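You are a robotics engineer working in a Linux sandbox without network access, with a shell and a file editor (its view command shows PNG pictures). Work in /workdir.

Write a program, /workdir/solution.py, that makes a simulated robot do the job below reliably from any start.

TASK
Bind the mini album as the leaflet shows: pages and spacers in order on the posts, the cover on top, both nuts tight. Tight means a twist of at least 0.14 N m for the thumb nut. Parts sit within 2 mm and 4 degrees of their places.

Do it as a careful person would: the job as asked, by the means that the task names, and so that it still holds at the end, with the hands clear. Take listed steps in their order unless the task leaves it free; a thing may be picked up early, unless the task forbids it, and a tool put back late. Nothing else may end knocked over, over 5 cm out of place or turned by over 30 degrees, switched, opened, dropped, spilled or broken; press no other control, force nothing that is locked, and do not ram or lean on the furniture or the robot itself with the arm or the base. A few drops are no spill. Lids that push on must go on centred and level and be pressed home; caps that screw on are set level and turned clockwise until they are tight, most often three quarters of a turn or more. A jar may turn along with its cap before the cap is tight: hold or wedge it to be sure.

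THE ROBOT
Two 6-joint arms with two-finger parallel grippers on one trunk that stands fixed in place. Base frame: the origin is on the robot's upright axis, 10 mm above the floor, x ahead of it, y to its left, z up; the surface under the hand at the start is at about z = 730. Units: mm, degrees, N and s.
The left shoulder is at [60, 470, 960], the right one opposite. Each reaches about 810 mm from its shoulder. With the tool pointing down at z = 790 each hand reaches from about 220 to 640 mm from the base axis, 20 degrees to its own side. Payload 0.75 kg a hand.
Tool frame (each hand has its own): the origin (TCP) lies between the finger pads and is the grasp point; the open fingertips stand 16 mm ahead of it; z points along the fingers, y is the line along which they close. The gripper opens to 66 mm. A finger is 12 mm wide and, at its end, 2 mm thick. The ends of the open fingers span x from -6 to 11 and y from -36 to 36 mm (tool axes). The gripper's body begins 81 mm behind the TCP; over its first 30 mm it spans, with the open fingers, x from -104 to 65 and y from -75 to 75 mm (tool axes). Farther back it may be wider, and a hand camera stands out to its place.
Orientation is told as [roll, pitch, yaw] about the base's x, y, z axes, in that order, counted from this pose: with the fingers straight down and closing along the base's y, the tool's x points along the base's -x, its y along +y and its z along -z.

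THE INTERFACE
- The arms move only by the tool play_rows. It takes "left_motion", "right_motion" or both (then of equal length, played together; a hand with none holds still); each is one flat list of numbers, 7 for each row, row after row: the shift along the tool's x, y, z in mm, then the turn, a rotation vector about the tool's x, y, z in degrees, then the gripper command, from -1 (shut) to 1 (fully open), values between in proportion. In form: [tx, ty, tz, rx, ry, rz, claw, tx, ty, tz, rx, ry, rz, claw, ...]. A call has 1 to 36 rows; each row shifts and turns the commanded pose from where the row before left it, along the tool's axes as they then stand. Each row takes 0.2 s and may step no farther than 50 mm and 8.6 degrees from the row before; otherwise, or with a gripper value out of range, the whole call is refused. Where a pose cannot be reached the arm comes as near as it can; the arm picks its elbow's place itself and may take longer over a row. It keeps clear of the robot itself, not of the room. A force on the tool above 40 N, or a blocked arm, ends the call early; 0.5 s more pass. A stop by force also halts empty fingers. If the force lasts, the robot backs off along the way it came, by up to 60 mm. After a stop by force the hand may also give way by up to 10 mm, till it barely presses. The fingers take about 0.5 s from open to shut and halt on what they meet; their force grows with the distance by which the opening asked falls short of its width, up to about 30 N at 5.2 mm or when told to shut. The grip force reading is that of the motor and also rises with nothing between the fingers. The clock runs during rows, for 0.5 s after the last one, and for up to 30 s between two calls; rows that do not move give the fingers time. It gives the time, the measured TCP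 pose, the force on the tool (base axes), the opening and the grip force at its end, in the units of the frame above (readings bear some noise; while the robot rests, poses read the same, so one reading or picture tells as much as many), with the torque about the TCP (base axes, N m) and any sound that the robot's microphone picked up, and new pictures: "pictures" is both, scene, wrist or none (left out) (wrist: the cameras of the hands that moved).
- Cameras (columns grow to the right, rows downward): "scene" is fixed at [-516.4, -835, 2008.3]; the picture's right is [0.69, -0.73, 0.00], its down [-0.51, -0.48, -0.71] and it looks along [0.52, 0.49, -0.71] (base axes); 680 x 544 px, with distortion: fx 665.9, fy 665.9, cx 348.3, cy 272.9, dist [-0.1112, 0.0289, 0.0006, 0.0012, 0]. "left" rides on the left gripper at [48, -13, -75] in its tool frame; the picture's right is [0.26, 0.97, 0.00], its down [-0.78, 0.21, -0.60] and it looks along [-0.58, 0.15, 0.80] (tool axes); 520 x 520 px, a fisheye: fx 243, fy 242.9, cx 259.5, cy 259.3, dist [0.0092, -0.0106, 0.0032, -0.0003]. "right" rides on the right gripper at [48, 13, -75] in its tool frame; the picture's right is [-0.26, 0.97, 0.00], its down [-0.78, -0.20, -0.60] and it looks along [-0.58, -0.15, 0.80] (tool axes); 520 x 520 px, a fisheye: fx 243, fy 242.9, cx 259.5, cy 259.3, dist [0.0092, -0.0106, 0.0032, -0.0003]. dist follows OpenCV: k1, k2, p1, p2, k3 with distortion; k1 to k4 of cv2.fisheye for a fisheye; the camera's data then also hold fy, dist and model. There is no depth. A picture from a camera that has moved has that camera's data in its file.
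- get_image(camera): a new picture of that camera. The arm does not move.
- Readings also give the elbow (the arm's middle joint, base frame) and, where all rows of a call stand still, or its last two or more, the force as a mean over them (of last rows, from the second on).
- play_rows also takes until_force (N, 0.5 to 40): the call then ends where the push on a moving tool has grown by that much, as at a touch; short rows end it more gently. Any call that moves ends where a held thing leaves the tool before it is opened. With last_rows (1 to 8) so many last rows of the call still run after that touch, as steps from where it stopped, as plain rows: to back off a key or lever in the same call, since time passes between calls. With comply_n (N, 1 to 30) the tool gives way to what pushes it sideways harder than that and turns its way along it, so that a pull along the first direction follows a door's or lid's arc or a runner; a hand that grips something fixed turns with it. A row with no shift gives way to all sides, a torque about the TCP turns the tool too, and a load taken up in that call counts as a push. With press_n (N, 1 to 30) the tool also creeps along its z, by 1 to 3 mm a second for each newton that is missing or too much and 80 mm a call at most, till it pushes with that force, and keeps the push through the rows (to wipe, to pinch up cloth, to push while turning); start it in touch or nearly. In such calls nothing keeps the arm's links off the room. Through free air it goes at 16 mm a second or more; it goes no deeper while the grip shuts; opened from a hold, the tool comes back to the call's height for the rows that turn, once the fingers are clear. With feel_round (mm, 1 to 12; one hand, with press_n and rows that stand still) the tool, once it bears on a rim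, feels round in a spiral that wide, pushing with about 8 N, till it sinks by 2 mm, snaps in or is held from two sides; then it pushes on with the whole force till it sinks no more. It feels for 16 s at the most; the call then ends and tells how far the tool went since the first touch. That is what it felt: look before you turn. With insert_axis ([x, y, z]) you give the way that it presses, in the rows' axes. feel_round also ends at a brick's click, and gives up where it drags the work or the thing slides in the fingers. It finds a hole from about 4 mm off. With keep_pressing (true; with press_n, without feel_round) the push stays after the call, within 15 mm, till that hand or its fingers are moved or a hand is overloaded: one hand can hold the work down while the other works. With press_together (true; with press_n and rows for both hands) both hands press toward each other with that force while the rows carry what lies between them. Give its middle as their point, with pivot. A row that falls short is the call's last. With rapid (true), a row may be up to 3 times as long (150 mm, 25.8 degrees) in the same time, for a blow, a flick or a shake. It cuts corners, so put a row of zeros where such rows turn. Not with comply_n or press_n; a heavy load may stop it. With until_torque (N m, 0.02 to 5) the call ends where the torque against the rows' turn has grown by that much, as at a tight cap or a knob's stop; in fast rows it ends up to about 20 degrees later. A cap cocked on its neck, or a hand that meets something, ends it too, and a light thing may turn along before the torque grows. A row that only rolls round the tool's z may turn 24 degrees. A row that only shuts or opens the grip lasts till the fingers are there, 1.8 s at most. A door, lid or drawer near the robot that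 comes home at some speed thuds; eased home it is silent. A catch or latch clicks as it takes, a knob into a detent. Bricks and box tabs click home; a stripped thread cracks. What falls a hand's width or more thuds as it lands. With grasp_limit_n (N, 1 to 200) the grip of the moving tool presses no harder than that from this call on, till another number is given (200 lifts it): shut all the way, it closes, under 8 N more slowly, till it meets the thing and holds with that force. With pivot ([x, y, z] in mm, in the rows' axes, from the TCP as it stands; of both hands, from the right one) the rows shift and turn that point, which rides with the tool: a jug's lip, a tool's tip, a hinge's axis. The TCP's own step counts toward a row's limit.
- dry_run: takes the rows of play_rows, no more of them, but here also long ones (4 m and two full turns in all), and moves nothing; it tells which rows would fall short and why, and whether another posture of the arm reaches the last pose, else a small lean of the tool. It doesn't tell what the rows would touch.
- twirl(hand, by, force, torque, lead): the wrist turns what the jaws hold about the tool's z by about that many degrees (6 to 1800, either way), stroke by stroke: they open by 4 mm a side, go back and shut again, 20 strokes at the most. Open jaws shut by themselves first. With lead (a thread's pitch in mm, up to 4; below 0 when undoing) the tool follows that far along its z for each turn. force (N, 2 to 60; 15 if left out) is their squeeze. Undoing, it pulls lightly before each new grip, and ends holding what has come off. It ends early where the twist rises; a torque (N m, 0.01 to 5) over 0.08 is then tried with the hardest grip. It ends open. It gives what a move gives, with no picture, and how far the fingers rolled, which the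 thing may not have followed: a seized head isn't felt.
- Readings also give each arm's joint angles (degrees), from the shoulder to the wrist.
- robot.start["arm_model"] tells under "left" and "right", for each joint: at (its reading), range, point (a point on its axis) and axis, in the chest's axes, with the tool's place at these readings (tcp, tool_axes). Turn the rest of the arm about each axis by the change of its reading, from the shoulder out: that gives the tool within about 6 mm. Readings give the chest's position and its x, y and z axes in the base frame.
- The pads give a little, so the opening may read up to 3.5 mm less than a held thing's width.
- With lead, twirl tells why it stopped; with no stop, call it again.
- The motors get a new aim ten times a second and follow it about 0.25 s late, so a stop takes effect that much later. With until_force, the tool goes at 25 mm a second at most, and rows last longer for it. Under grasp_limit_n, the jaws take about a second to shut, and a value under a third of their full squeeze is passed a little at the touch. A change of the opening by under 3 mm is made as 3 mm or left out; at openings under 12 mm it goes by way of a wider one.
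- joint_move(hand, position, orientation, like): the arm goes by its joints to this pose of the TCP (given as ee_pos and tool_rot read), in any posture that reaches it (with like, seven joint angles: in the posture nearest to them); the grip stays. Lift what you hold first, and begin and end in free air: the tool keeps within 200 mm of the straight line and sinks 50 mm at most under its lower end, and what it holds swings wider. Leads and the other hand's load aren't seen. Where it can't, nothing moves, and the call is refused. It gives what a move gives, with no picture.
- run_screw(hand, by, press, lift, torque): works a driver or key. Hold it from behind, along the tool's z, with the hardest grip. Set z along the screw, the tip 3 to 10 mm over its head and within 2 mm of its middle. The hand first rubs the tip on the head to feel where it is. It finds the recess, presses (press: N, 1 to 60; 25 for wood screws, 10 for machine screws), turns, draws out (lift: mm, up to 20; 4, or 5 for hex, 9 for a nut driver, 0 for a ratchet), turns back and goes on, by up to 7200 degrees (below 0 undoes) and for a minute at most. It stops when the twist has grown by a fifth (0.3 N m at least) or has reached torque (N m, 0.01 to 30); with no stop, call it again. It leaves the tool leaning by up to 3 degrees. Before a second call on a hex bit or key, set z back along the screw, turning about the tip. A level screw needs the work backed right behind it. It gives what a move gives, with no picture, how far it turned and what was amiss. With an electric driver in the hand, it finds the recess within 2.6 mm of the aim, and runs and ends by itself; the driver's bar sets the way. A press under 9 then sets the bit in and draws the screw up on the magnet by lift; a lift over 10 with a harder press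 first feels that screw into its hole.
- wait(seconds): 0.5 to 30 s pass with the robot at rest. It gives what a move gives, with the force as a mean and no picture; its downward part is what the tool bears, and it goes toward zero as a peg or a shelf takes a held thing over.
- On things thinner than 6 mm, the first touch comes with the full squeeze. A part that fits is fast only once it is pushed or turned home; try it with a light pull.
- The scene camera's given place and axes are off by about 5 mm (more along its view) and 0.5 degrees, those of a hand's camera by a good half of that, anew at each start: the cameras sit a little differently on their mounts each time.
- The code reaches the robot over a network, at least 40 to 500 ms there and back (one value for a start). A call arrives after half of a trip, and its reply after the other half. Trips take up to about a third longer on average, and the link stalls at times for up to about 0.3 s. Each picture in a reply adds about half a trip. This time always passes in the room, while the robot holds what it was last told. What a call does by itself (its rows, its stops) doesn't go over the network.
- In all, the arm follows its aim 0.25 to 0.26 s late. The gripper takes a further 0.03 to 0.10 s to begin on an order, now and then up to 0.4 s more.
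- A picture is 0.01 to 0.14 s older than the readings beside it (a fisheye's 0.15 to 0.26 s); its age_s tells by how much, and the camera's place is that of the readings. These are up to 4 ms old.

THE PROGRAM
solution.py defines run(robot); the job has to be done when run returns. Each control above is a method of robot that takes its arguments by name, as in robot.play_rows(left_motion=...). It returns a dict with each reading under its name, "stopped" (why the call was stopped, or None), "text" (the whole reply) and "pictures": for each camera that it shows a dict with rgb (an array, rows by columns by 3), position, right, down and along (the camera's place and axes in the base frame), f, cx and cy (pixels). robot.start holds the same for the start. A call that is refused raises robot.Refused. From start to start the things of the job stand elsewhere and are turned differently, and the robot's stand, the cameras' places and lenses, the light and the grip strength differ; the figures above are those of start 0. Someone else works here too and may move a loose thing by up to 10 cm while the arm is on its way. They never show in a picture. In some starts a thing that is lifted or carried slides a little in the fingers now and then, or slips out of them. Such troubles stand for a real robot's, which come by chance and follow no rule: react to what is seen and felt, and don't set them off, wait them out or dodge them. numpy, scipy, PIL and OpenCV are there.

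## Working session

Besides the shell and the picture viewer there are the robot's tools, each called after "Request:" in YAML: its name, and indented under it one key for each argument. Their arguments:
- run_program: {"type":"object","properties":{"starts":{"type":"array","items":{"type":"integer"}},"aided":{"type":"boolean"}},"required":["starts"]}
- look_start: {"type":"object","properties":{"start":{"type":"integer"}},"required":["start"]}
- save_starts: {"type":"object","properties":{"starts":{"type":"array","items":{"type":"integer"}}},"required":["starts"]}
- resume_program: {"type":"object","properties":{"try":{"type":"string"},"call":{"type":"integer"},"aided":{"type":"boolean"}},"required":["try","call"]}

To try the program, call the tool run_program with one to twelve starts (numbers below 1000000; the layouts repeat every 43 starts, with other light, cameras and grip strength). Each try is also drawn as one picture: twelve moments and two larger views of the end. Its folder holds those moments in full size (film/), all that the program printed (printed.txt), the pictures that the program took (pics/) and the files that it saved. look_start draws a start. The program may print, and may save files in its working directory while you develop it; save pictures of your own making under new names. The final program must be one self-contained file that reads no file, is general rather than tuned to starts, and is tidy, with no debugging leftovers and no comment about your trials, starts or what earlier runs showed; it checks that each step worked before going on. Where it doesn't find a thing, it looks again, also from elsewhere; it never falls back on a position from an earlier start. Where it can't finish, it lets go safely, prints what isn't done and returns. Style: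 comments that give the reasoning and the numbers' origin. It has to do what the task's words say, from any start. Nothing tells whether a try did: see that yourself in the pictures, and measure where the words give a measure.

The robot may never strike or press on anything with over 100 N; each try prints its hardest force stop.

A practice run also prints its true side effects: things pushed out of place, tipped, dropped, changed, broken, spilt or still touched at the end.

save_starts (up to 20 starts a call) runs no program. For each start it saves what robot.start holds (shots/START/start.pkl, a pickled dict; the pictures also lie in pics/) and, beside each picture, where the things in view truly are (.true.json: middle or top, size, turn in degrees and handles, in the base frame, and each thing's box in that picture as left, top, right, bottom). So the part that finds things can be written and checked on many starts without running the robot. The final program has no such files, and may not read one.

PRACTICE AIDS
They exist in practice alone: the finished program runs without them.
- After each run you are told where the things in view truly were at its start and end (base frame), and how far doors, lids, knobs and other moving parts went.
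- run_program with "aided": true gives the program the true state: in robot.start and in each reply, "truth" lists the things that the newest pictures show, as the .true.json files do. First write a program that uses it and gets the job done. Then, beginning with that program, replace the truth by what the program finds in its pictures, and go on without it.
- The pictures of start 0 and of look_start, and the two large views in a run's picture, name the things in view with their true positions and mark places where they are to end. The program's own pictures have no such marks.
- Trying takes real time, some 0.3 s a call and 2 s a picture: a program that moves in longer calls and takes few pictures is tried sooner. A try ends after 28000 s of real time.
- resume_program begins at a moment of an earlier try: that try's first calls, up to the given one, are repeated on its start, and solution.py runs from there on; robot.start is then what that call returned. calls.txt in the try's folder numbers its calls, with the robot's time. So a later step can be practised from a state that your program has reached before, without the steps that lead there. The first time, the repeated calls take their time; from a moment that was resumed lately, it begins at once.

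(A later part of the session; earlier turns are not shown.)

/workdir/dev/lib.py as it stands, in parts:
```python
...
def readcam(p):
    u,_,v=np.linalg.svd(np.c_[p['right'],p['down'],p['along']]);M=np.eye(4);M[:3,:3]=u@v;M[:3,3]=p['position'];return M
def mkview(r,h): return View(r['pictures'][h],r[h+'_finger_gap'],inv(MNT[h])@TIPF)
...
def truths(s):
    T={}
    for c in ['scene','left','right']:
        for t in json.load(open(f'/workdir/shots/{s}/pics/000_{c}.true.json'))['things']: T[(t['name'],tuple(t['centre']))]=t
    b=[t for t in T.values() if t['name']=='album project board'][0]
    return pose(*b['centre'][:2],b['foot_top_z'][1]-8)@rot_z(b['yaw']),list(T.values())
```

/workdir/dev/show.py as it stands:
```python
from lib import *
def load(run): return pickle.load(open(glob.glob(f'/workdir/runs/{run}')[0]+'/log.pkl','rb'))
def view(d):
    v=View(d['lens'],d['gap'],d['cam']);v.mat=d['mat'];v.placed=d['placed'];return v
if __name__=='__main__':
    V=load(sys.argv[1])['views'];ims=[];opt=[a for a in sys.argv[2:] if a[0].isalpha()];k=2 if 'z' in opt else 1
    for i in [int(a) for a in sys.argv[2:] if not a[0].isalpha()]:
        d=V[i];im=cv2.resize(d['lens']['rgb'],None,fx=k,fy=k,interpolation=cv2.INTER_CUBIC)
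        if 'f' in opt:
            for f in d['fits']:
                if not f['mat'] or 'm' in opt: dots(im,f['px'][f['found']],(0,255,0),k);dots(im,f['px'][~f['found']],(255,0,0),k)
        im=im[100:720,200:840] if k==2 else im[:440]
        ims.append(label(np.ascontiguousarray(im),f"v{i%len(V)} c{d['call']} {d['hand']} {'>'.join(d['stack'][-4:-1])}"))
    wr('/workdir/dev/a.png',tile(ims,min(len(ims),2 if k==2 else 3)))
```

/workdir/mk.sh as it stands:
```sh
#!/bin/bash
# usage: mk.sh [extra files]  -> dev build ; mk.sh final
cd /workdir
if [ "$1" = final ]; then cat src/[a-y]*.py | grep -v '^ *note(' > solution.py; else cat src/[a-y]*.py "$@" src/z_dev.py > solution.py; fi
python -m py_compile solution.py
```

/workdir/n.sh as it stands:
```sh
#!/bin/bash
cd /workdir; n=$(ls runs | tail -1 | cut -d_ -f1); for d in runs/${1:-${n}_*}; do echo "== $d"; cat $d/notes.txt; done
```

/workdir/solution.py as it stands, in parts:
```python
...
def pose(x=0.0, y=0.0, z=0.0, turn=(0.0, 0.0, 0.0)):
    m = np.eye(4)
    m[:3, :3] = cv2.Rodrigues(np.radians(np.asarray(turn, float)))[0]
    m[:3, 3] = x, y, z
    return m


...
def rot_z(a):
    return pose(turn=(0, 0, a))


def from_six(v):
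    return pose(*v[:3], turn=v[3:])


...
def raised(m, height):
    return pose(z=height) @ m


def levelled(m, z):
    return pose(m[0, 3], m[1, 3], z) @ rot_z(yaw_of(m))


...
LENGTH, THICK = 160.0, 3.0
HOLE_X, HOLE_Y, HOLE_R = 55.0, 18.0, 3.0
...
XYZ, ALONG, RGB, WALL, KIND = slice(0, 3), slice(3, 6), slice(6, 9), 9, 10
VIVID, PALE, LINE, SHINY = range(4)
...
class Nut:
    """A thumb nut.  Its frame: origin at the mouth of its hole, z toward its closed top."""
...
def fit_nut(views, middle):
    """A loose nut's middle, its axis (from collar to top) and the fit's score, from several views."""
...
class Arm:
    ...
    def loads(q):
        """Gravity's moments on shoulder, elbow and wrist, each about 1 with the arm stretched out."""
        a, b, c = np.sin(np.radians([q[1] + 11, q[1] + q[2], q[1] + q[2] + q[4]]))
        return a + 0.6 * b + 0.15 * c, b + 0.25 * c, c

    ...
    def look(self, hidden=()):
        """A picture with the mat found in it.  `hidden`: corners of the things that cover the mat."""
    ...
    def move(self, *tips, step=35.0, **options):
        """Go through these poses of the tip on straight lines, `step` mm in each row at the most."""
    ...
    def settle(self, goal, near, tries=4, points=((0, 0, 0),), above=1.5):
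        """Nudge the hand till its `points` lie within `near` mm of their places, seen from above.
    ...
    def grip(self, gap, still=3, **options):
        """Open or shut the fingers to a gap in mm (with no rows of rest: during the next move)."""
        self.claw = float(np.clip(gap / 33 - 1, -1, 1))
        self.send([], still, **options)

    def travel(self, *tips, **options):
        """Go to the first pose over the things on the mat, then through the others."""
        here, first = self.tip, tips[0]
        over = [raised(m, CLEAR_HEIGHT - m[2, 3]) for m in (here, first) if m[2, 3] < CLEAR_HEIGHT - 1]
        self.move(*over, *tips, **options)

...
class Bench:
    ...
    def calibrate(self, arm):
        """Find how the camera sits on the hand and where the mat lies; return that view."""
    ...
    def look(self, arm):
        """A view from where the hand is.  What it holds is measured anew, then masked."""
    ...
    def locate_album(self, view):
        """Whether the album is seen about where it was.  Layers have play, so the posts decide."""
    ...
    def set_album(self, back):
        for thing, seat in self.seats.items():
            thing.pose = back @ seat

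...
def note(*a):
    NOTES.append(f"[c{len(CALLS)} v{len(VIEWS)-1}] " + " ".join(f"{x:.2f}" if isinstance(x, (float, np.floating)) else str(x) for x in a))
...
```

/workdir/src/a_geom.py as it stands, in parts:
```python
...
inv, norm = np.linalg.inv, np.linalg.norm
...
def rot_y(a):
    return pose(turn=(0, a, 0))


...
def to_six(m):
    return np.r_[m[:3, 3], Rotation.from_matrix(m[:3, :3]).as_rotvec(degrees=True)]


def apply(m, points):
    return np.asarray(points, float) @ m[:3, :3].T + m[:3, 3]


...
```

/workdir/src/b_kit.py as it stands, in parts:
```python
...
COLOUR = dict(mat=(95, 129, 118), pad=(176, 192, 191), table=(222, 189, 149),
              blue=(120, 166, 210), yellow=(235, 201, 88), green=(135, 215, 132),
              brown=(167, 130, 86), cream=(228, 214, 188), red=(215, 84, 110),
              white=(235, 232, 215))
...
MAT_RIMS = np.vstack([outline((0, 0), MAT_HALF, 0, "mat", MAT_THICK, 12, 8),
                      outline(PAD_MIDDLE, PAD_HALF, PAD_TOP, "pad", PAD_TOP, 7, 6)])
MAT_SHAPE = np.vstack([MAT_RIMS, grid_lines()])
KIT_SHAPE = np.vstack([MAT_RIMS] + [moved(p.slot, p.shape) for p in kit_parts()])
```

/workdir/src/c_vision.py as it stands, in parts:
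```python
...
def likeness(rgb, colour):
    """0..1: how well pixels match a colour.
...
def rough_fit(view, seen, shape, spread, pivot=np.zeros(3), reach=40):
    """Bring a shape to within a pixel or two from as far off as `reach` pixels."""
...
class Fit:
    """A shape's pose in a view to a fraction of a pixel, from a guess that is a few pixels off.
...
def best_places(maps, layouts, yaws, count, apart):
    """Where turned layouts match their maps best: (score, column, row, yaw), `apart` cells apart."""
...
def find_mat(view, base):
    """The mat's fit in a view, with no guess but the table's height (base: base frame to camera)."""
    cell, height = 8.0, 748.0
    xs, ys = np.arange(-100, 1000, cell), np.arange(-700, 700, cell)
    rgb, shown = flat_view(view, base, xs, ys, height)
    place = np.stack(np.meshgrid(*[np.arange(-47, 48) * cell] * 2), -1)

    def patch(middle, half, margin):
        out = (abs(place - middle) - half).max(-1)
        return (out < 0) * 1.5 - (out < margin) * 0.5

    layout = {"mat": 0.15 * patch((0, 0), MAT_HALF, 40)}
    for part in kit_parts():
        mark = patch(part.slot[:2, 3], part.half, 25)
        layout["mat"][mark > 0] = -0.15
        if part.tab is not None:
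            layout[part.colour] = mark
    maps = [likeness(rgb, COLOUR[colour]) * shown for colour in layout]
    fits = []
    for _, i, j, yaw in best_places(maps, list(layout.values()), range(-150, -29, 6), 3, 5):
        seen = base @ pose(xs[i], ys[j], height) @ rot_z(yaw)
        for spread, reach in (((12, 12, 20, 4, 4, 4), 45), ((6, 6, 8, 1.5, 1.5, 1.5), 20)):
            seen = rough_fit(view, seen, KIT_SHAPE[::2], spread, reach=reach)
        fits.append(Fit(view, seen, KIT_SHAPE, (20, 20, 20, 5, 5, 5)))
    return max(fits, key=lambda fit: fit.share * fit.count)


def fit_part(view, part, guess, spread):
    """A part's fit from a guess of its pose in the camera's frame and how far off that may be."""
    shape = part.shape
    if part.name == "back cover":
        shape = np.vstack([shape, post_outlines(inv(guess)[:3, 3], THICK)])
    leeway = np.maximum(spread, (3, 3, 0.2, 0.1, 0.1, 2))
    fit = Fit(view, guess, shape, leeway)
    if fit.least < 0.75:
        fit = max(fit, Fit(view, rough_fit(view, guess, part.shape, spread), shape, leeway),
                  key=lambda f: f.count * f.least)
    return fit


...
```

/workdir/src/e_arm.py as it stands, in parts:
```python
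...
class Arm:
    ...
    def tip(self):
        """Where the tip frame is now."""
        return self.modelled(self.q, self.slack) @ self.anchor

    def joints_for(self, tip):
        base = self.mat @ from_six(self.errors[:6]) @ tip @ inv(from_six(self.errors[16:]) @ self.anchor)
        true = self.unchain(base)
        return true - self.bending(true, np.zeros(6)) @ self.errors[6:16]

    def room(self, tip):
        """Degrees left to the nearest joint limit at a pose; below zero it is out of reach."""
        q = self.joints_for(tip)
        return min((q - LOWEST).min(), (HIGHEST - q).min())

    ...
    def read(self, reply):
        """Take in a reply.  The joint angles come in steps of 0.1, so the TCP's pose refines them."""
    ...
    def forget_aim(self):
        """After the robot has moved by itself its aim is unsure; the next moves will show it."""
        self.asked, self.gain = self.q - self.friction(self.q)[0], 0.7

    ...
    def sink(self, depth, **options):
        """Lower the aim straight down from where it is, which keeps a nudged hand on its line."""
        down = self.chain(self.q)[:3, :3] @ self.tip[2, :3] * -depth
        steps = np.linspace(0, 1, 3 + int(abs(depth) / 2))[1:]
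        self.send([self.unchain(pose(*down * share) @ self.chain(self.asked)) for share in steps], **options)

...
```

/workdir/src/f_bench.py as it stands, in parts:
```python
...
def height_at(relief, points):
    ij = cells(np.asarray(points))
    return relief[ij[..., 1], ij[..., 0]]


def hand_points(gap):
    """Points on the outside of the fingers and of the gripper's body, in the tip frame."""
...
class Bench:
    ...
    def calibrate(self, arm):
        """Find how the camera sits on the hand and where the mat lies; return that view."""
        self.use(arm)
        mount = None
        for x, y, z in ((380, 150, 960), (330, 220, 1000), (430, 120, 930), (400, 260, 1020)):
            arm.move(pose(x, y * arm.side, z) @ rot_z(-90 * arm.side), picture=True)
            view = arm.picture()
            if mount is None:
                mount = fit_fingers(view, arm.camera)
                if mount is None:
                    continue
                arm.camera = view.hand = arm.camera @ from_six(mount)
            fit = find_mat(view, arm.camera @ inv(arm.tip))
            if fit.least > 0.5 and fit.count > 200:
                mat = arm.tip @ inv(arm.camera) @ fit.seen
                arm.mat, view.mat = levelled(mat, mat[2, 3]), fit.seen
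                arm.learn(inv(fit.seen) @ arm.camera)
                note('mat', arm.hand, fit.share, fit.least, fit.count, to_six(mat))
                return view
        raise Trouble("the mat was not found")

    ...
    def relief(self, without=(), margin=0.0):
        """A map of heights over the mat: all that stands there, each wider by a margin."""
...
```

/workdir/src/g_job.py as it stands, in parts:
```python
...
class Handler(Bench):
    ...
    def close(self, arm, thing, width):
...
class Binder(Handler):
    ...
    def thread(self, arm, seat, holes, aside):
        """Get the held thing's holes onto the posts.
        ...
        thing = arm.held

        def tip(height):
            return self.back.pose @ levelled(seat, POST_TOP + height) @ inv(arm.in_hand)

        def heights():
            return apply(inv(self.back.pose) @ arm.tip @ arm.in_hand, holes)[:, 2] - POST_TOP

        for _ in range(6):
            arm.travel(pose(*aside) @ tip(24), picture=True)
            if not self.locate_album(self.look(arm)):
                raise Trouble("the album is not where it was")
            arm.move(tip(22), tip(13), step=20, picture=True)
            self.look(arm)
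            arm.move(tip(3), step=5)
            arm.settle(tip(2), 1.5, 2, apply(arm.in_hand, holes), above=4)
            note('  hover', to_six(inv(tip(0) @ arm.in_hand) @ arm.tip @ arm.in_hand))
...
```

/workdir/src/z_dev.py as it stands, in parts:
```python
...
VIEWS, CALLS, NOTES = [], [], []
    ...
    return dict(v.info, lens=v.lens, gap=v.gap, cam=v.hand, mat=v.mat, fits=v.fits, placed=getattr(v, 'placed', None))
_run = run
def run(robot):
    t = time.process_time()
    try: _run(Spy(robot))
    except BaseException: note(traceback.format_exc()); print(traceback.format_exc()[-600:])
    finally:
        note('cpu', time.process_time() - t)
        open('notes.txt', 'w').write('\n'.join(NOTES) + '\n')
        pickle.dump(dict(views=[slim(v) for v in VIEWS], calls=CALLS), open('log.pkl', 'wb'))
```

```bash
cd /workdir && cat > dev/x_res.py <<'E'
def resume(robot, back):
    s = Binder(robot)
    views = [s.calibrate(a) for a in s.arms]
    for p in s.parts[1:]: s.seats[p] = pose(0, HOLE_Y - p.hole_y, THICK * len(s.seats))
    s.set_album(from_six(back)); s.locate_album(views[1])
    return s, views
def nut_truth(robot): return [t for t in (robot.last.get('truth') or []) if 'nut' in t['name'] or 'front' in t['name']]
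E
cat > dev/x5.py <<'E'
def run(robot):
    s, views = resume(robot, [-4.8, -135.7, 0, 0, 0, -0.5])
    arm = s.arms[1]
    nut = Nut(np.array([200.2, -142, 7])); s.nuts = [nut]
    nut.pose = levelled(nut.pose, 0); nut.pose[:3, :3] = rot_z(180)[:3, :3]
    arm.grip(36, 0)
    arm.travel(raised(nut.pose, 55), picture=True); v1 = s.look(arm)
    arm.move(raised(nut.pose, 22), step=15, picture=True); v2 = s.look(arm)
    m, a, sc = fit_nut([v1, v2], nut.middle); note('nut', m, a, sc)
    nut.pose[:2, 3] = m[:2]
    arm.move(raised(nut.pose, 4), step=5); arm.settle(raised(nut.pose, 4), 0.8, 3)
    s.close(arm, nut, 19.5)
    seat = pose(55, 18, 21) @ rot_z(180)
    s.thread(arm, seat, [[0, 0, 0]], np.zeros(3))
    note(nut_truth(robot))
E
sed -i 's/for _ in range(6):\n            arm.travel(pose/X/' src/g_job.py; ./mk.sh dev/x_res.py dev/x5.py; sed -i 's/        for _ in range(6):$/        for _ in range(1):/' solution.py
```

```text
(no output)
```

Request:
resume_program:
  try: "027_start2"
  call: 136
  aided: true

```text
start 2: the program ran to its end; ended at 274 s after 5 calls; force stops 0; side effects: none; picture: runs/028_start2/film.png
truly, at the start (base frame, mm): album back cover middle [484.0, -11.0, 771.0], turned -93.0 degrees; album page middle [521.0, -218.0, 759.0], turned -93.0 degrees; spacer strip middle [373.0, 199.0, 757.0], turned -93.0 degrees; album page middle [450.0, 195.0, 759.0], turned -93.0 degrees; spacer strip middle [354.0, -211.0, 757.0], turned -93.0 degrees; album page middle [540.0, 191.0, 757.0], turned -93.0 degrees; album front cover middle [434.0, -214.0, 757.0], turned -93.0 degrees; thumb nut middle [273.0, -202.0, 755.0], turned 172.0 degrees; thumb nut middle [323.0, 217.0, 755.0], turned -27.0 degrees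; album project board middle [424.0, -9.0, 747.0], turned -93.0 degrees
truly, at the end (base frame, mm): album back cover middle [289.0, 3.0, 763.0], turned -93.0 degrees; album page middle [285.0, 4.0, 754.0], turned -93.0 degrees; album page middle [285.0, 3.0, 760.0], turned -93.0 degrees; album page middle [285.0, 4.0, 765.0], turned -93.0 degrees; album front cover middle [289.0, 3.0, 768.0], turned -93.0 degrees; thumb nut middle [273.0, -202.0, 755.0], turned 172.0 degrees; thumb nut middle [323.0, 217.0, 755.0], turned -27.0 degrees; battery light bar middle [482.0, -586.0, 756.0], turned -93.0 degrees; tree layer middle [529.0, -589.0, 798.0], turned -93.0 degrees; scalloped mount middle [577.0, -591.0, 798.0], turned -93.0 degrees; grass layer middle [627.0, -594.0, 798.0], turned -93.0 degrees; album project board middle [424.0, -8.0, 747.0], turned -93.0 degrees; sky layer middle [672.0, -597.0, 798.0], turned -93.0 degrees
Traceback (most recent call last):
  File "solution.py", line 1432, in run
    try: _run(Spy(robot))
         ~~~~^^^^^^^^^^^^
  File "solution.py", line 1379, in run
    s, views = resume(robot, [-4.8, -135.7, 0, 0, 0, -0.5])
               ~~~~~~^^^^^^^^^^^^^^^^^^^^^^^^^^^^^^^^^^^^^^
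  File "solution.py", line 1373, in resume
    views = [s.calibrate(a) for a in s.arms]
             ~~~~~~~~~~~^^^
  File "solution.py", line 1049, in calibrate
    raise Trouble("the mat was not found")
<run_path>.Trouble: the mat was not found
```

```bash
cd /workdir; ./n.sh | cut -c1-900
```

```text
== runs/028_start2
[c5 v3] Traceback (most recent call last):
  File "solution.py", line 1432, in run
    try: _run(Spy(robot))
         ~~~~^^^^^^^^^^^^
  File "solution.py", line 1379, in run
    s, views = resume(robot, [-4.8, -135.7, 0, 0, 0, -0.5])
               ~~~~~~^^^^^^^^^^^^^^^^^^^^^^^^^^^^^^^^^^^^^^
  File "solution.py", line 1373, in resume
    views = [s.calibrate(a) for a in s.arms]
             ~~~~~~~~~~~^^^
  File "solution.py", line 1049, in calibrate
    raise Trouble("the mat was not found")
<run_path>.Trouble: the mat was not found

[c5 v3] cpu 2.30
```

```bash
cd /workdir && python - <<'E'
p='src/c_vision.py';s=open(p).read()
a=s.index("    maps = [likeness(rgb, COLOUR[colour]) * shown for colour in layout]");b=s.index("def fit_part")
s=s[:a]+'''    maps = [likeness(rgb, COLOUR[colour]) * shown for colour in layout]
    fits = []
    for count, shape in ((4, KIT_SHAPE[::2]), (1, MAT_RIMS)):      # with the kit in its slots, or without
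        for _, i, j, yaw in best_places(maps[:count], list(layout.values()), range(-150, -29, 6), 2, 5):
            seen = base @ pose(xs[i], ys[j], height) @ rot_z(yaw)
            for spread, reach in (((12, 12, 20, 4, 4, 4), 45), ((6, 6, 8, 1.5, 1.5, 1.5), 20)):
                seen = rough_fit(view, seen, shape, spread, reach=reach)
            seen = Fit(view, seen, shape, (20, 20, 20, 5, 5, 5)).seen
            fits.append(Fit(view, seen, MAT_SHAPE, (5, 5, 5, 1, 1, 1), reaches=(2.5, 2)))
    return max(fits, key=lambda fit: fit.share * fit.count)


'''+s[b:]
open(p,'w').write(s)
E
cat > dev/y6.py <<'E'
from show import *
for run in ('028*2','027*2','026*3'):
    L=load(run)
    for d in L['views'][:4]:
        if 'calibrate' not in d['stack']: continue
        v=view(d);t=time.time();f=find_mat(v,d['cam']@inv(d['guess']));print(run,round(f.share,2),round(f.least,2),round(f.count),to_six(d['guess']@inv(d['cam'])@f.seen),round(time.time()-t,1))
for s in range(30):
    r=pickle.load(open(f'../shots/{s}/start.pkl','rb'));M,_=truths(s);o=[]
    for h in('left','right'):
        v=mkview(r,h);C=readcam(r['pictures'][h]);f=find_mat(v,inv(C));o+=[round(f.share,2),round(f.least,2),round(f.count),to_six(inv(M)@C@f.seen).round()]
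    print(s,*o)
E
cd dev; python y6.py
```

```text
028*2 0.89 0.87 327 [432.93   0.92 744.75   0.01   1.35 -88.7 ] 0.7
028*2 0.66 0.4 166 [436.35   7.09 743.39  -0.07   1.34 -88.95] 0.6
028*2 0.92 0.9 403 [431.47  -2.81 745.29   0.24   1.36 -88.89] 0.6
028*2 0.67 0.4 153 [436.95   1.71 744.5   -0.36   1.21 -88.92] 0.6
027*2 0.74 0.72 284 [433.02   0.6  744.2    0.15   1.35 -88.77] 0.6
027*2 0.62 0.61 252 [422.09  -9.12 748.17  -0.59   0.99 -93.2 ] 0.6
026*3 0.74 0.73 303 [ 391.39   22.08  746.21    2.96   -0.89 -103.47] 0.6
026*3 0.62 0.61 243 [402.41   5.82 735.88  -2.46  -3.2  -98.45] 0.6
0 0.79 0.78 202 [-16.  -0.  -3.  -1.   2.   0.] 0.72 0.71 111 [ -4. -18.   9.   1.   2.   4.]
1 0.73 0.63 151 [  9. -13.  -1.  -1.  -1.  -2.] 0.78 0.75 196 [ -8. -19.   4.  -3.   2.  -1.]
2 0.84 0.82 190 [-16.   7. -12.  -1.   1.   4.] 0.72 0.62 144 [ 5. -6. -3. -1. -0.  0.]
3 0.82 0.79 249 [13.  2.  3.  2.  1. -5.] 0.68 0.66 152 [ 21.  11. -15.   0.  -3.  -0.]
4 0.75 0.69 236 [-15.  -3.  -0.   0.   3.  -0.] 0.83 0.8 164 [ 3. -5.  5. -2.  1. -0.]
5 0.74 0.7 148 [-21.  20.  -9.   2.   3.   1.] 0.84 0.78 203 [ 8. -9. -1. -2.  0. -2.]
6 0.83 0.81 183 [ 5.  7. -3.  0. -0.  1.] 0.8 0.79 262 [ 1. -4.  2. -0. -0.  1.]
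7 0.81 0.8 305 [  5. -19.   3.  -5.  -3.   1.] 0.64 0.6 103 [-9. 18.  6.  0.  1. -2.]
8 0.81 0.78 250 [-14.  -5. -11.   1.   4.  -8.] 0.79 0.77 178 [-18. -16.   9.  -2.   3.   0.]
9 0.85 0.82 328 [-11. -14. -11.  -4.   0.  -1.] 0.76 0.75 181 [  2.  16. -10.   4.  -1.   2.]
10 0.57 0.57 145 [-14.  15.  -6.   1.   2.   1.] 0.75 0.74 203 [-2. -5.  5. -1.  1. -1.]
11 0.69 0.68 209 [12.  9.  5.  0. -2.  2.] 0.69 0.64 193 [ 3.  3.  1. -2.  1. -2.]
12 0.78 0.77 230 [ -1. -16.   3.  -3.  -1.  -0.] 0.83 0.81 206 [-8.  9.  3.  1.  1. -0.]
13 0.8 0.77 291 [-13. -14.  -1.  -6.  -0.   4.] 0.76 0.73 157 [14. 16. -2.  3. -4.  1.]
14 0.76 0.7 145 [-6. 31. 10.  4.  1.  2.] 0.76 0.73 154 [ 2.  4.  3.  1. -1.  2.]
15 0.8 0.79 224 [  4. -10.   0.  -3.  -2.   3.] 0.81 0.79 177 [-4. -0.  1. -1.  1. -1.]
16 0.71 0.66 154 [ 6. 15. -8.  3. -0. -3.] 0.82 0.8 196 [-14.  -5.  12.  -2.   4.  -2.]
17 0.76 0.7 114 [ 4. -3. -8. -0. -0. -1.] 0.81 0.78 185 [ 23.   0. -14.  -2.  -3.   0.]
18 0.79 0.72 132 [ 0. 10.  9.  1. -1.  4.] 0.78 0.77 184 [ 9. 26.  0.  3. -2. -1.]
19 0.79 0.67 172 [-11.  -2.  -9.  -0.   1.   2.] 0.65 0.63 137 [-3. 18. 10. -1.  3. -5.]
20 0.77 0.72 132 [ 8.  2.  1.  1.  2. -3.] 0.84 0.76 175 [ 21.  -9. -11.  -3.  -2.   1.]
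21 0.85 0.81 279 [28. -1.  9.  1. -3. -3.] 0.77 0.73 212 [11. -6. -9.  1. -4.  5.]
22 0.77 0.74 150 [ 6.  5.  2.  1. -0. -0.] 0.73 0.72 124 [ 6.  7.  5. -2.  4. -5.]
23 0.81 0.77 287 [-4. -9. -8. -3. -1.  1.] 0.66 0.62 126 [ 11. -26.  -4.  -2.  -1.   4.]
24 0.8 0.75 219 [ 8.  8.  6.  3.  1. -4.] 0.77 0.71 148 [20. 18. -6. -2. -0. -7.]
25 0.77 0.7 176 [15.  8.  5.  1. -2.  3.] 0.78 0.74 159 [12. 14. -8. -0. -0. -3.]
26 0.81 0.79 214 [ 0.  8. -2. -1. -2.  6.] 0.73 0.71 204 [-5. -9.  2.  1.  1.  4.]
27 0.69 0.69 173 [ 3. -7. -2. -5. -4.  6.] 0.78 0.75 141 [-35.  -5.   6.   0.   3.   2.]
28 0.69 0.57 143 [-17. -20. -17.  -4.   1.   1.] 0.76 0.69 184 [  7. -16.  -4.  -4.   0.  -0.]
29 0.82 0.77 220 [-10.  14.  -3.   2.   1.   3.] 0.76 0.73 202 [-9. 25.  2.  5. -0. -0.]
```

```bash
cd /workdir && python - <<'E'
p='src/c_vision.py';s=open(p).read()
s=s.replace("""    fits = []
    for count, shape in ((4,""","""    bare = MAT_SHAPE[(MAT_SHAPE[:, KIND] != LINE) | (abs(MAT_SHAPE[:, 0]) < 115) | (MAT_SHAPE[:, 1] < -75)]
    fits = []
    for count, shape in ((4,""")
s=s.replace("fits.append(Fit(view, seen, MAT_SHAPE, (5, 5, 5, 1, 1, 1)","fits.append(Fit(view, seen, bare, (5, 5, 5, 1, 1, 1)")
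open(p,'w').write(s)
p='src/f_bench.py';s=open(p).read()
s=s.replace("if fit.least > 0.5 and fit.count > 200:","if fit.least > 0.55 and fit.count > 120:")
open(p,'w').write(s)
p='src/z_dev.py';s=open(p).read()
s=s.replace("_run = run\n",'''SNAPS = {}
def snap(s):
    things = s.parts + s.nuts
    SNAPS[len(CALLS)] = pickle.dumps(dict(
        arms=[{k: (things.index(v) if k == 'held' and v is not None else v) for k, v in a.__dict__.items() if k not in ('robot', 'reply')} for a in s.arms],
        things=[{k: v for k, v in t.__dict__.items() if k not in ('shape', 'bodies', 'views')} for t in things],
        seats={things.index(t): v for t, v in s.seats.items()}))
def restore(s, blob):
    d = pickle.loads(blob); s.nuts = [Nut(np.zeros(3)) for _ in d['things'][7:]]; things = s.parts + s.nuts
    for t, x in zip(things, d['things']): t.__dict__.update(x)
    for a, x in zip(s.arms, d['arms']): a.__dict__.update(x); a.held = None if a.held is None else things[a.held]
    s.seats = {things[k]: v for k, v in d['seats'].items()}
    return s
def snapped(name):
    f = getattr(Binder, name, None)
    def g(s, *a, **k):
        snap(s); note('#', name); r = f(s, *a, **k); snap(s); return r
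    if f: setattr(Binder, name, g)
for _n in ('lay_back_cover', 'add_layer', 'add_nut', 'screw', 'tighten', 'thread'): snapped(_n)
_run = run
''').replace("calls=CALLS)","calls=CALLS, snaps=SNAPS)")
open(p,'w').write(s)
E
cat > st.sh <<'E'
#!/bin/bash
# st.sh run call -> dev/state.py
cd /workdir; python - "$@" <<'P'
import sys,pickle,glob
S=pickle.load(open(glob.glob(f'runs/{sys.argv[1]}')[0]+'/log.pkl','rb'))['snaps'];print(sorted(S))
open('dev/state.py','w').write(f'STATE = {S[int(sys.argv[2])]!r}\n')
P
E
chmod +x st.sh; cd dev; python y6.py | head -8; cd ..; ./mk.sh dev/x_res.py dev/x5.py; sed -i 's/        for _ in range(6):$/        for _ in range(1):/' solution.py
```

```text
028*2 0.9 0.87 233 [432.97   0.89 744.86  -0.03   1.41 -88.71] 0.6
028*2 0.72 0.53 138 [436.35   7.5  743.79  -0.09   1.34 -88.94] 0.5
028*2 0.95 0.94 255 [431.51  -2.91 745.29   0.21   1.42 -88.9 ] 0.5
028*2 0.74 0.53 127 [437.02   1.81 744.79  -0.42   1.3  -88.93] 0.5
027*2 0.91 0.86 244 [433.03   0.58 744.22   0.14   1.37 -88.78] 0.5
027*2 0.8 0.78 223 [422.09  -9.08 748.11  -0.6    0.98 -93.2 ] 0.5
026*3 0.94 0.91 263 [ 391.4    22.04  746.21    2.95   -0.86 -103.48] 0.5
026*3 0.83 0.81 212 [402.42   5.85 735.78  -2.48  -3.19 -98.45] 0.5
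```

Request:
resume_program:
  try: "027_start2"
  call: 136
  aided: true

```text
start 2: the program ran to its end; ended at 296 s after 18 calls; force stops 0; side effects: al nut0 is still touched; picture: runs/029_start2/film.png
truly, at the start (base frame, mm): album back cover middle [484.0, -11.0, 771.0], turned -93.0 degrees; album page middle [521.0, -218.0, 759.0], turned -93.0 degrees; spacer strip middle [373.0, 199.0, 757.0], turned -93.0 degrees; album page middle [450.0, 195.0, 759.0], turned -93.0 degrees; spacer strip middle [354.0, -211.0, 757.0], turned -93.0 degrees; album page middle [540.0, 191.0, 757.0], turned -93.0 degrees; album front cover middle [434.0, -214.0, 757.0], turned -93.0 degrees; thumb nut middle [273.0, -202.0, 755.0], turned 172.0 degrees; thumb nut middle [323.0, 217.0, 755.0], turned -27.0 degrees; album project board middle [424.0, -9.0, 747.0], turned -93.0 degrees
truly, at the end (base frame, mm): album back cover middle [289.0, 8.0, 763.0], turned -92.0 degrees; album page middle [285.0, 8.0, 754.0], turned -92.0 degrees; spacer strip middle [307.0, 7.0, 762.0], turned -92.0 degrees; album page middle [285.0, 7.0, 760.0], turned -92.0 degrees; album page middle [285.0, 8.0, 765.0], turned -92.0 degrees; album front cover middle [289.0, 7.0, 768.0], turned -92.0 degrees; thumb nut middle [305.0, -48.0, 780.0], turned 170.0 degrees; thumb nut middle [323.0, 217.0, 755.0], turned -27.0 degrees; album project board middle [424.0, -8.0, 747.0], turned -93.0 degrees
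```

```bash
cd /workdir; ./n.sh | cut -c1-900
```

```text
== runs/029_start2
[c2 v0] mat left 0.89 0.86 232.72 [433.78   0.66 744.64   0.05   1.31 -88.71]
[c4 v1] mat right 0.84 0.83 228.48 [422.59  -9.17 747.77  -0.63   0.89 -93.16]
[c4 v1]   album 0.80 0.75 [-1.03  0.67  0.02  0.    0.01 -0.1 ] posts 0.45 [ 0.07 -0.14  0.09]
[c6 v3] nut [ 200.46 -142.6     8.34] [0.13 0.06 0.99] 1.48
[c8 v3]   at [ 0.02  0.64  3.66 -0.32  0.1   0.03] [1.9, 0.1, 3.3]
[c9 v3]   gap 18.80 27.40
[c9 v4]   held nut 1.33 [ 0.68 -0.07  3.37] [ 1.27 -0.07  0.  ]
[c10 v4] # thread
[c11 v5]   held nut 1.26 [0.45 0.22 3.37] [-0.23  0.22 -0.  ]
[c11 v5]   album 0.85 0.72 [ 0.57 -0.07  0.23  0.    0.03  0.14] posts 0.88 [0.06 0.04 0.06]
[c12 v6]   held nut 1.27 [ 0.3  -0.28  3.37] [-0.14 -0.28  0.  ]
[c13 v6]   hover [-0.21  0.06  1.68 -0.09  0.35  0.01]
[c14 v6]    down 4 -1.00 2.14
[c15 v6]    down 4 -3.00 2.01
[c16 v6]    down 4 -4.99 1.53
[c17 v6]    down 3 -4.99 -2.09
[c18 v7]   held nut 1.13 [ 0.25 -0.05  3.37] [-0.05 -0.05 -0.  ]
[c18 v7]  peck [-5.88] [ 4.43  0.01 -5.88 -0.18 -0.68  0.4 ]
[c18 v7] [{'name': 'album front cover', 'centre': [289.0, 7.0, 768.0], 'size': [160.0, 50.0, 3.0], 'yaw': -92.0, 'tilt': 0, 'foot_top_z': [766.0, 769.0]}, {'name': 'thumb nut', 'centre': [305.0, -48.0, 780.0], 'size': [20.0, 20.0, 14.0], 'yaw': 170.0, 'tilt': 0, 'foot_top_z': [774.0, 787.0]}, {'name': 'thumb nut', 'centre': [323.0, 217.0, 755.0], 'size': [20.0, 20.0, 14.0], 'yaw': -27.0, 'tilt': 0, 'foot_top_z': [748.0, 761.0]}]
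[c18 v7] cpu 2.10
```

```bash
cd /workdir && tail -2 runs/029_start2/calls.txt; ./st.sh '029*2' 18; cat > dev/x5.py <<'E'
def run(robot):
    s = restore(Binder(robot), STATE); arm = s.arms[1]
    def st(t):
        r = robot.get_image(camera='right')
        note(t, to_six(inv(s.back.pose @ pose(55, 18, 0)) @ arm.tip), arm.q[5], arm.gap, arm.reply['right_ft_force'], arm.reply['right_ft_torque'], arm.reply['time'], [(t['centre'], t['yaw'], t['foot_top_z']) for t in nut_truth(robot)[:2]])
    for k in range(4):
        r = robot.twirl(hand='right', by=360, force=15, torque=0.05, lead=1.0); arm.read(r); st('twirl')
        note([l for l in r['text'].split('\n') if not l.startswith(('left', 'right', 'chest'))])
E
./mk.sh dev/x_res.py dev/state.py dev/x5.py
```

```text
153 296.0 s play_rows
154 296.1 s get_image
[10, 18]
```

Request:
resume_program:
  try: "029_start2"
  call: 154
  aided: true

```text
start 2: the program ran to its end; ended at 416 s after 8 calls; force stops 0; side effects: none; picture: runs/030_start2/film.png
truly, at the start (base frame, mm): album back cover middle [484.0, -11.0, 771.0], turned -93.0 degrees; album page middle [521.0, -218.0, 759.0], turned -93.0 degrees; spacer strip middle [373.0, 199.0, 757.0], turned -93.0 degrees; album page middle [450.0, 195.0, 759.0], turned -93.0 degrees; spacer strip middle [354.0, -211.0, 757.0], turned -93.0 degrees; album page middle [540.0, 191.0, 757.0], turned -93.0 degrees; album front cover middle [434.0, -214.0, 757.0], turned -93.0 degrees; thumb nut middle [273.0, -202.0, 755.0], turned 172.0 degrees; thumb nut middle [323.0, 217.0, 755.0], turned -27.0 degrees; album project board middle [424.0, -9.0, 747.0], turned -93.0 degrees
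truly, at the end (base frame, mm): album back cover middle [346.0, -9.0, 763.0], turned -159.0 degrees; album page middle [345.0, -5.0, 754.0], turned -159.0 degrees; spacer strip middle [352.0, -25.0, 762.0], turned -159.0 degrees; album page middle [345.0, -5.0, 760.0], turned -159.0 degrees; spacer strip middle [352.0, -25.0, 755.0], turned -159.0 degrees; album page middle [345.0, -5.0, 765.0], turned -159.0 degrees; album front cover middle [346.0, -8.0, 768.0], turned -159.0 degrees; thumb nut middle [301.0, -45.0, 780.0], turned 179.0 degrees; thumb nut middle [324.0, 218.0, 755.0], turned -27.0 degrees; album project board middle [424.0, -8.0, 747.0], turned -93.0 degrees
```

```bash
cd /workdir; ./n.sh | cut -c1-700
```

```text
== runs/030_start2
[c1 v-1]    !! twirl the twist at the wrist rose to the torque asked for {'fingers rolled': 51.0, 'strokes': 2}
[c2 v-1] twirl [ -3.52  -0.55  28.25   0.61  -0.9  129.1 ] 24.41 30.10 [1.2, 1.8, -0.3] [0.05, 0.0, -0.04] 308.40 [([289.0, 7.0, 768.0], -93.0, [766.0, 769.0]), ([305.0, -48.0, 780.0], 117.0, [774.0, 787.0])]
[c2 v-1] ['time: 308.4', 'fingers rolled: 51.0', 'strokes: 2', 'stopped: the twist at the wrist rose to the torque asked for']
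[c3 v-1]    !! twirl the twist at the wrist rose to the torque asked for {'fingers rolled': 23.0, 'strokes': 2}
[c4 v-1] twirl [ -3.98  -1.68  28.67   0.52  -0.47 106.83] 46.52 30.40 [-0.8, -2.3, -1.2] [0.17, -0.18, 0.02] 320.20 [([304.0, 11.0, 768.0], -107.0, [766.0, 769.0]), ([306.0, -47.0, 780.0], 93.0, [774.0, 787.0])]
[c4 v-1] ['time: 320.2', 'fingers rolled: 23.0', 'strokes: 2', 'stopped: the twist at the wrist rose to the torque asked for']
[c5 v-1]    !! twirl the twist at the wrist rose to the torque asked for {'fingers rolled': 157.0, 'strokes': 5}
[c6 v-1] twirl [-1.13 -5.4  21.7  -1.17 -0.32 84.5 ] 68.43 66.00 [-0.9, 2.1, 1.2] [-0.09, 0.12, 0.07] 389.80 [([347.0, 2.0, 767.0], -165.0, [766.0, 769.0]), ([298.0, -31.0, 780.0], -80.0, [773.0, 787.0])]
[c6 v-1] ['time: 389.8', 'fingers rolled: 157.0', 'strokes: 5', 'stopped: the twist at the wrist rose to the torque asked for']
[c7 v-1]    !! twirl the twist at the wrist rose to the torque asked for {'fingers rolled': 102.0, 'strokes': 3}
[c8 v-1] twirl [ -5.04  -6.59  24.8   -0.9    0.22 120.73] 32.40 28.90 [-0.2, 0.1, 0.0] [0.0, 0.1, -0.06] 416.00 [([346.0, -8.0, 768.0], -159.0, [766.0, 769.0]), ([301.0, -45.0, 780.0], 179.0, [773.0, 787.0])]
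[c8 v-1] ['time: 416.0', 'fingers rolled: 102.0', 'strokes: 3', 'stopped: the twist at the wrist rose to the torque asked for']
[c8 v-1] cpu 0.18
```

View /workdir/runs/030_start2/film.png

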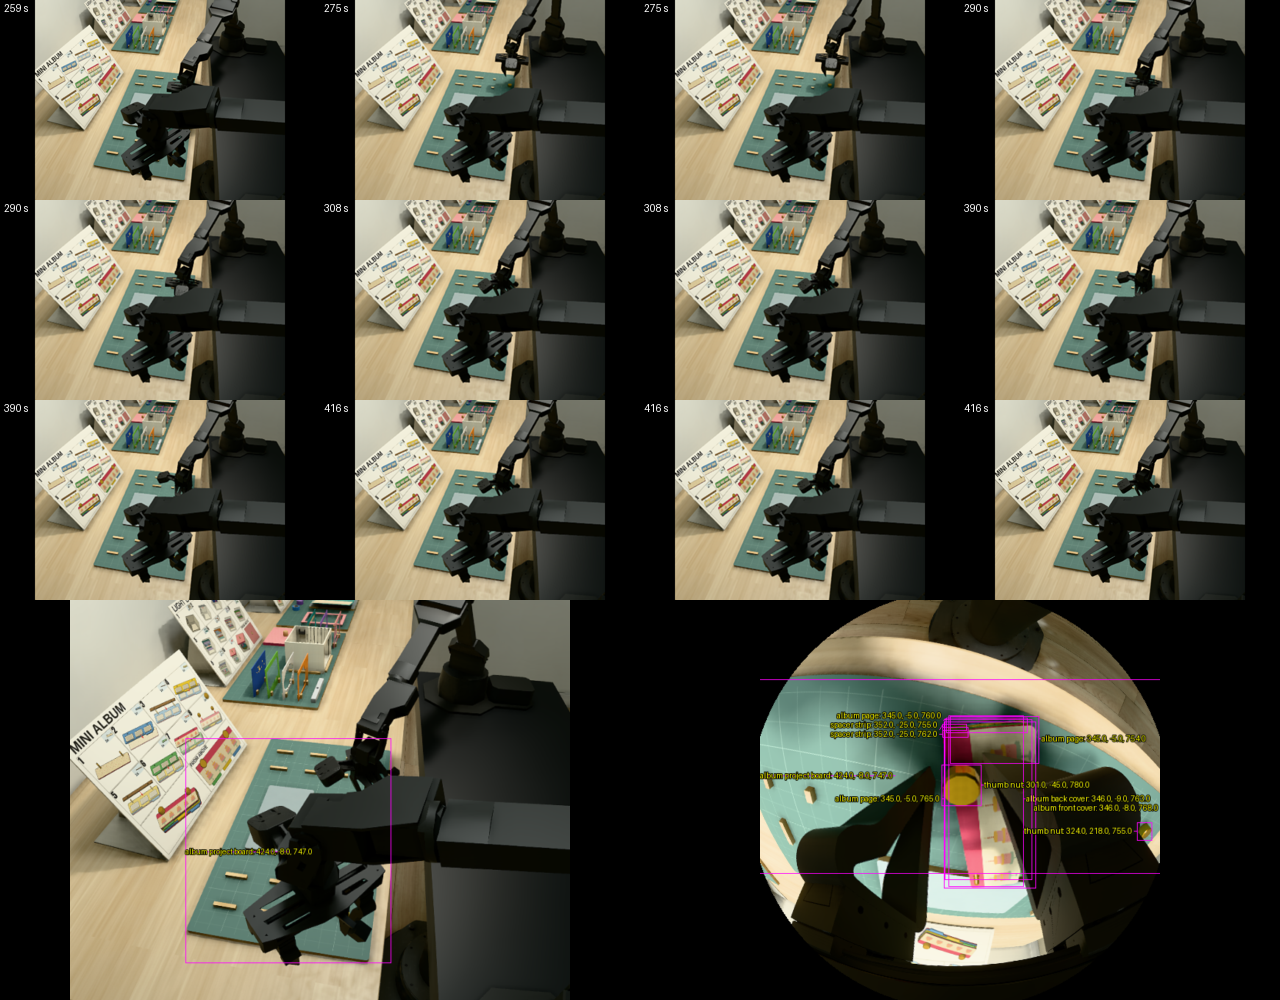

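```bash
cd /workdir/dev && cat > y7.py <<'E'
from show import *
import lib
exec(open('state.py').read())
class R: start=pickle.load(open('../shots/2/start.pkl','rb'))
def restore(s, blob):
    d = pickle.loads(blob); s.nuts = [Nut(np.zeros(3)) for _ in d['things'][7:]]; things = s.parts + s.nuts
    for t, x in zip(things, d['things']): t.__dict__.update(x)
    for a, x in zip(s.arms, d['arms']): a.__dict__.update(x); a.held = None if a.held is None else things[a.held]
    s.seats = {things[k]: v for k, v in d['seats'].items()}
    return s
if __name__=='__main__':
  s=restore(Binder(R),STATE);a=s.arms[0];rel=s.relief()
  post=apply(s.back.pose,[55,18,0])
  for lean in (35,45,52):
   for az in (-20,0,20,35):
    for roll in (0,90):
        T=s.back.pose@pose(-72,-10,22)@rot_z(az)@rot_y(-lean)@rot_z(roll);P=apply(T,hand_points(0));T=raised(T,22-P[:,2].min());P=apply(T,hand_points(0))
        print(lean,az,roll,a.joints_for(T).round(),round(a.room(T)),round(norm((P-post)[P[:,2]>100,:2],axis=1).min()),round((P[:,2]-height_at(rel,P))[hand_points(0)[:,2]>50].min()))
E
python y7.py
```

```text
35 -20 0 [  46.   31.  110.   58.   38. -111.] 26 105 64
35 -20 90 [ 46.  32. 110.  59.  37. -21.] 25 113 54
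35 0 0 [  50.   27.  118.   74.   23. -106.] 11 115 64
35 0 90 [ 50.  28. 118.  76.  23. -18.] 11 121 54
35 20 0 [  57.   25.  122.  104.    8. -114.] -4 117 64
35 20 90 [ 57.  26. 122. 108.   8. -29.] -4 123 54
35 35 0 [  62.   25.  123. -117.    6.  124.] -6 110 64
35 35 90 [  62.   26.  123. -123.    6. -140.] -6 117 54
45 -20 0 [  42.   33.  113.   76.   43. -130.] 31 132 52
45 -20 90 [ 42.  34. 113.  76.  43. -41.] 31 133 39
45 0 0 [  47.   29.  123.  105.   30. -139.] 18 143 52
45 0 90 [ 47.  30. 123. 106.  30. -51.] 18 143 39
45 20 0 [  55.   27.  128.  153.   22. -164.] 4 146 52
45 20 90 [ 55.  27. 128. 153.  23. -75.] 11 145 39
45 35 0 [  63.   27.  129. -163.   21.  170.] -2 138 -9
45 35 90 [  63.   27.  129. -163.   22. -100.] 7 138 43
52 -20 0 [  40.   36.  114.   84.   49. -140.] 28 151 39
52 -20 90 [ 40.  37. 114.  85.  49. -51.] 30 147 24
52 0 0 [  45.   31.  125.  117.   38. -153.] 15 163 39
52 0 90 [ 45.  32. 125. 117.  39. -64.] 27 157 24
52 20 0 [  55.   29.  132.  159.   34. -171.] -3 165 39
52 20 90 [ 55.  30. 131. 159.  35. -82.] 11 159 24
52 35 0 [  63.   29.  132. -167.   34.  174.] -6 157 -19
52 35 90 [  63.   30.  132. -167.   35.  -95.] 3 152 -26
```

```bash
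cd /workdir && cat > dev/x5.py <<'E'
def run(robot):
    s = restore(Binder(robot), STATE); other, arm = s.arms
    s.locate_album(s.look(arm))
    def st(t):
        r = robot.get_image(camera='left'); T = nut_truth(robot)[:2]
        note(t, to_six(inv(s.back.pose @ pose(55, 18, 0)) @ arm.tip)[:3], arm.q[5], arm.asked[5] - arm.q[5], arm.gap, arm.reply['right_finger_force'], arm.reply['right_ft_torque'], arm.reply['time'], [(t['centre'], t['yaw'], t['foot_top_z']) for t in T])
    T = s.back.pose @ pose(-68, -10, 21.5) @ rot_z(-10) @ rot_y(-45) @ pose(7.8)
    other.grip(0, 0)
    other.travel(raised(pose(-60) @ T, 70), raised(T, 25), picture=True); s.look(other)
    other.move(raised(T, 3), step=8); other.sink(other.tip[2, 3] - T[2, 3] + 8)
    note('hold', to_six(inv(T) @ other.tip), other.reply['left_ft_force'])
    arm.sink(-4); arm.held = None
    def roll(to, **o):
        n = int(abs(to - arm.asked[5]) / 24) + 1; d = round((to - arm.asked[5]) / n, 2)
        arm.read(robot.play_rows(right_motion=[0, 0, 0, 0, 0, d, arm.claw] * n, **o)); arm.asked[5] += n * d
        if arm.reply['stopped']: arm.forget_aim()
        return arm.reply['stopped']
    for k in range(10):
        arm.grip(32); roll(-144); arm.grip(0, 3)
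        stop = roll(144, until_torque=0.12); st('stroke')
        if stop: break
    snap(s)
E
./mk.sh dev/x_res.py dev/state.py dev/x5.py
```

```text
(no output)
```

Request:
resume_program:
  try: "029_start2"
  call: 154
  aided: true

```text
start 2: the program ran to its end; ended at 379 s after 44 calls; force stops 0; side effects: al front is still touched; al nut0 is still touched; picture: runs/031_start2/film.png
truly, at the start (base frame, mm): album back cover middle [484.0, -11.0, 771.0], turned -93.0 degrees; album page middle [521.0, -218.0, 759.0], turned -93.0 degrees; spacer strip middle [373.0, 199.0, 757.0], turned -93.0 degrees; album page middle [450.0, 195.0, 759.0], turned -93.0 degrees; spacer strip middle [354.0, -211.0, 757.0], turned -93.0 degrees; album page middle [540.0, 191.0, 757.0], turned -93.0 degrees; album front cover middle [434.0, -214.0, 757.0], turned -93.0 degrees; thumb nut middle [273.0, -202.0, 755.0], turned 172.0 degrees; thumb nut middle [323.0, 217.0, 755.0], turned -27.0 degrees; album project board middle [424.0, -9.0, 747.0], turned -93.0 degrees
truly, at the end (base frame, mm): album back cover middle [290.0, 6.0, 763.0], turned -92.0 degrees; album page middle [287.0, 7.0, 754.0], turned -92.0 degrees; spacer strip middle [308.0, 6.0, 761.0], turned -92.0 degrees; album page middle [287.0, 6.0, 760.0], turned -92.0 degrees; spacer strip middle [308.0, 6.0, 755.0], turned -92.0 degrees; album page middle [287.0, 7.0, 765.0], turned -92.0 degrees; album front cover middle [291.0, 6.0, 768.0], turned -92.0 degrees; thumb nut middle [306.0, -49.0, 776.0], turned -174.0 degrees; thumb nut middle [323.0, 217.0, 755.0], turned -27.0 degrees; album project board middle [424.0, -9.0, 747.0], turned -93.0 degrees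; album leaflet middle [761.0, -91.0, 872.0], turned -98.0 degrees
```

```bash
cd /workdir; ./n.sh | cut -c1-400
```

```text
== runs/031_start2
[c0 v0]   held nut 1.15 [ 0.32 -0.09  3.37] [ 0.07 -0.09 -0.  ]
[c0 v0]   album 0.90 0.82 [-3.92 -0.08  0.26  0.01  0.06  0.64] posts 0.39 [-0.01  0.1  -0.06]
[c3 v1] hold [-0.06  3.12 -0.19  0.51 -0.61 -0.76] [-3.3, 6.9, 16.2]
[c9 v1] stroke [ 1.98 -1.14 28.26] 143.40 0.61 18.30 26.90 [-0.21, 0.06, 0.03] 313.10 [([289.0, 6.0, 768.0], -93.0, [766.0, 769.0]), ([304.0, -49.0, 780.0], -115.0, [773.0, 787.0])]
[c14 v1] stroke [ 1.83 -1.84 28.17] 143.43 0.63 18.90 27.30 [-0.19, -0.03, 0.04] 322.30 [([289.0, 6.0, 768.0], -93.0, [766.0, 770.0]), ([304.0, -50.0, 780.0], -43.0, [773.0, 787.0])]
[c19 v1] stroke [ 1.24 -2.57 28.04] 143.41 0.65 18.30 27.00 [-0.31, 0.11, 0.07] 331.70 [([289.0, 6.0, 767.0], -93.0, [766.0, 769.0]), ([303.0, -50.0, 779.0], 31.0, [772.0, 786.0])]
[c24 v1] stroke [-0.12 -4.85 28.09] 143.30 0.76 18.40 26.90 [-0.01, -0.08, 0.03] 340.90 [([287.0, 6.0, 768.0], -94.0, [766.0, 770.0]), ([301.0, -50.0, 778.0], 107.0, [772.0, 785.0])]
[c29 v1] stroke [-0.34 -5.32 27.97] 144.03 0.02 18.40 26.90 [-0.13, 0.28, 0.05] 350.90 [([287.0, 5.0, 768.0], -94.0, [766.0, 770.0]), ([301.0, -51.0, 778.0], 179.0, [771.0, 784.0])]
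[c34 v1] stroke [-1.42 -4.88 28.19] 143.69 0.37 18.00 26.60 [-0.04, -0.05, 0.07] 360.90 [([288.0, 5.0, 768.0], -94.0, [766.0, 770.0]), ([301.0, -50.0, 777.0], -107.0, [771.0, 784.0])]
[c39 v1] stroke [-0.53 -4.2  27.87] 143.81 0.25 18.40 27.20 [0.19, -0.1, 0.0] 371.20 [([288.0, 5.0, 768.0], -94.0, [766.0, 769.0]), ([302.0, -51.0, 776.0], -33.0, [769.0, 783.0])]
[c43 v1]    !! play_rows stopped in row 7 (right hand): the torque grew by the amount asked; the commanded pose is now the measured one {'stopped in row 7 (right hand)': 'the torque grew by the amount asked; the commanded pose is now the measured one'}
[c44 v1] stroke [ 3.68 -0.6  28.03] -6.19 0.00 18.40 27.30 [-0.07, 0.09, -0.15] 379.30 [([291.0, 6.0, 768.0], -92.0, [766.0, 769.0]), ([306.0, -49.0, 776.0], -174.0, [769.0, 782.0])]
[c44 v1] cpu 0.54
```

```bash
cd /workdir && ./st.sh '031*2' 44; cat > dev/x5.py <<'E'
def run(robot):
    s = restore(Binder(robot), STATE); other, arm = s.arms
    def st(t, pic=True):
        T = []
        if pic: r = robot.get_image(camera='left'); T = nut_truth(robot)[:2]
        note(t, to_six(inv(s.back.pose @ pose(55, 18, 0)) @ arm.tip)[:3], arm.q[5], arm.asked[5] - arm.q[5], arm.gap, arm.reply['right_ft_torque'][2], [t['yaw'] for t in T])
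    def roll(by, n, **o):
        d = round(by / n, 2)
        arm.read(robot.play_rows(right_motion=[0, 0, 0, 0, 0, d, arm.claw] * n, **o)); arm.asked[5] += n * d
        if arm.reply['stopped']: arm.forget_aim()
        return arm.reply['stopped']
    for k in range(30):
        roll(3 if k < 20 else 10, 2); st('step', k % 3 == 2)
E
./mk.sh dev/x_res.py dev/state.py dev/x5.py
```

```text
[44]
```

Request:
resume_program:
  try: "031_start2"
  call: 198
  aided: true

```text
start 2: the program ran to its end; ended at 411 s after 40 calls; force stops 0; side effects: al front is still touched; picture: runs/032_start2/film.png
truly, at the start (base frame, mm): album back cover middle [484.0, -11.0, 771.0], turned -93.0 degrees; album page middle [521.0, -218.0, 759.0], turned -93.0 degrees; spacer strip middle [373.0, 199.0, 757.0], turned -93.0 degrees; album page middle [450.0, 195.0, 759.0], turned -93.0 degrees; spacer strip middle [354.0, -211.0, 757.0], turned -93.0 degrees; album page middle [540.0, 191.0, 757.0], turned -93.0 degrees; album front cover middle [434.0, -214.0, 757.0], turned -93.0 degrees; thumb nut middle [273.0, -202.0, 755.0], turned 172.0 degrees; thumb nut middle [323.0, 217.0, 755.0], turned -27.0 degrees; album project board middle [424.0, -9.0, 747.0], turned -93.0 degrees
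truly, at the end (base frame, mm): album back cover middle [310.0, 8.0, 763.0], turned -77.0 degrees; album page middle [306.0, 8.0, 754.0], turned -77.0 degrees; spacer strip middle [327.0, 12.0, 761.0], turned -77.0 degrees; album page middle [306.0, 7.0, 760.0], turned -77.0 degrees; spacer strip middle [327.0, 12.0, 755.0], turned -77.0 degrees; album page middle [306.0, 8.0, 765.0], turned -77.0 degrees; album front cover middle [310.0, 8.0, 768.0], turned -77.0 degrees; thumb nut middle [340.0, -41.0, 776.0], turned 175.0 degrees; thumb nut middle [324.0, 217.0, 755.0], turned -27.0 degrees; album project board middle [424.0, -9.0, 747.0], turned -93.0 degrees
```

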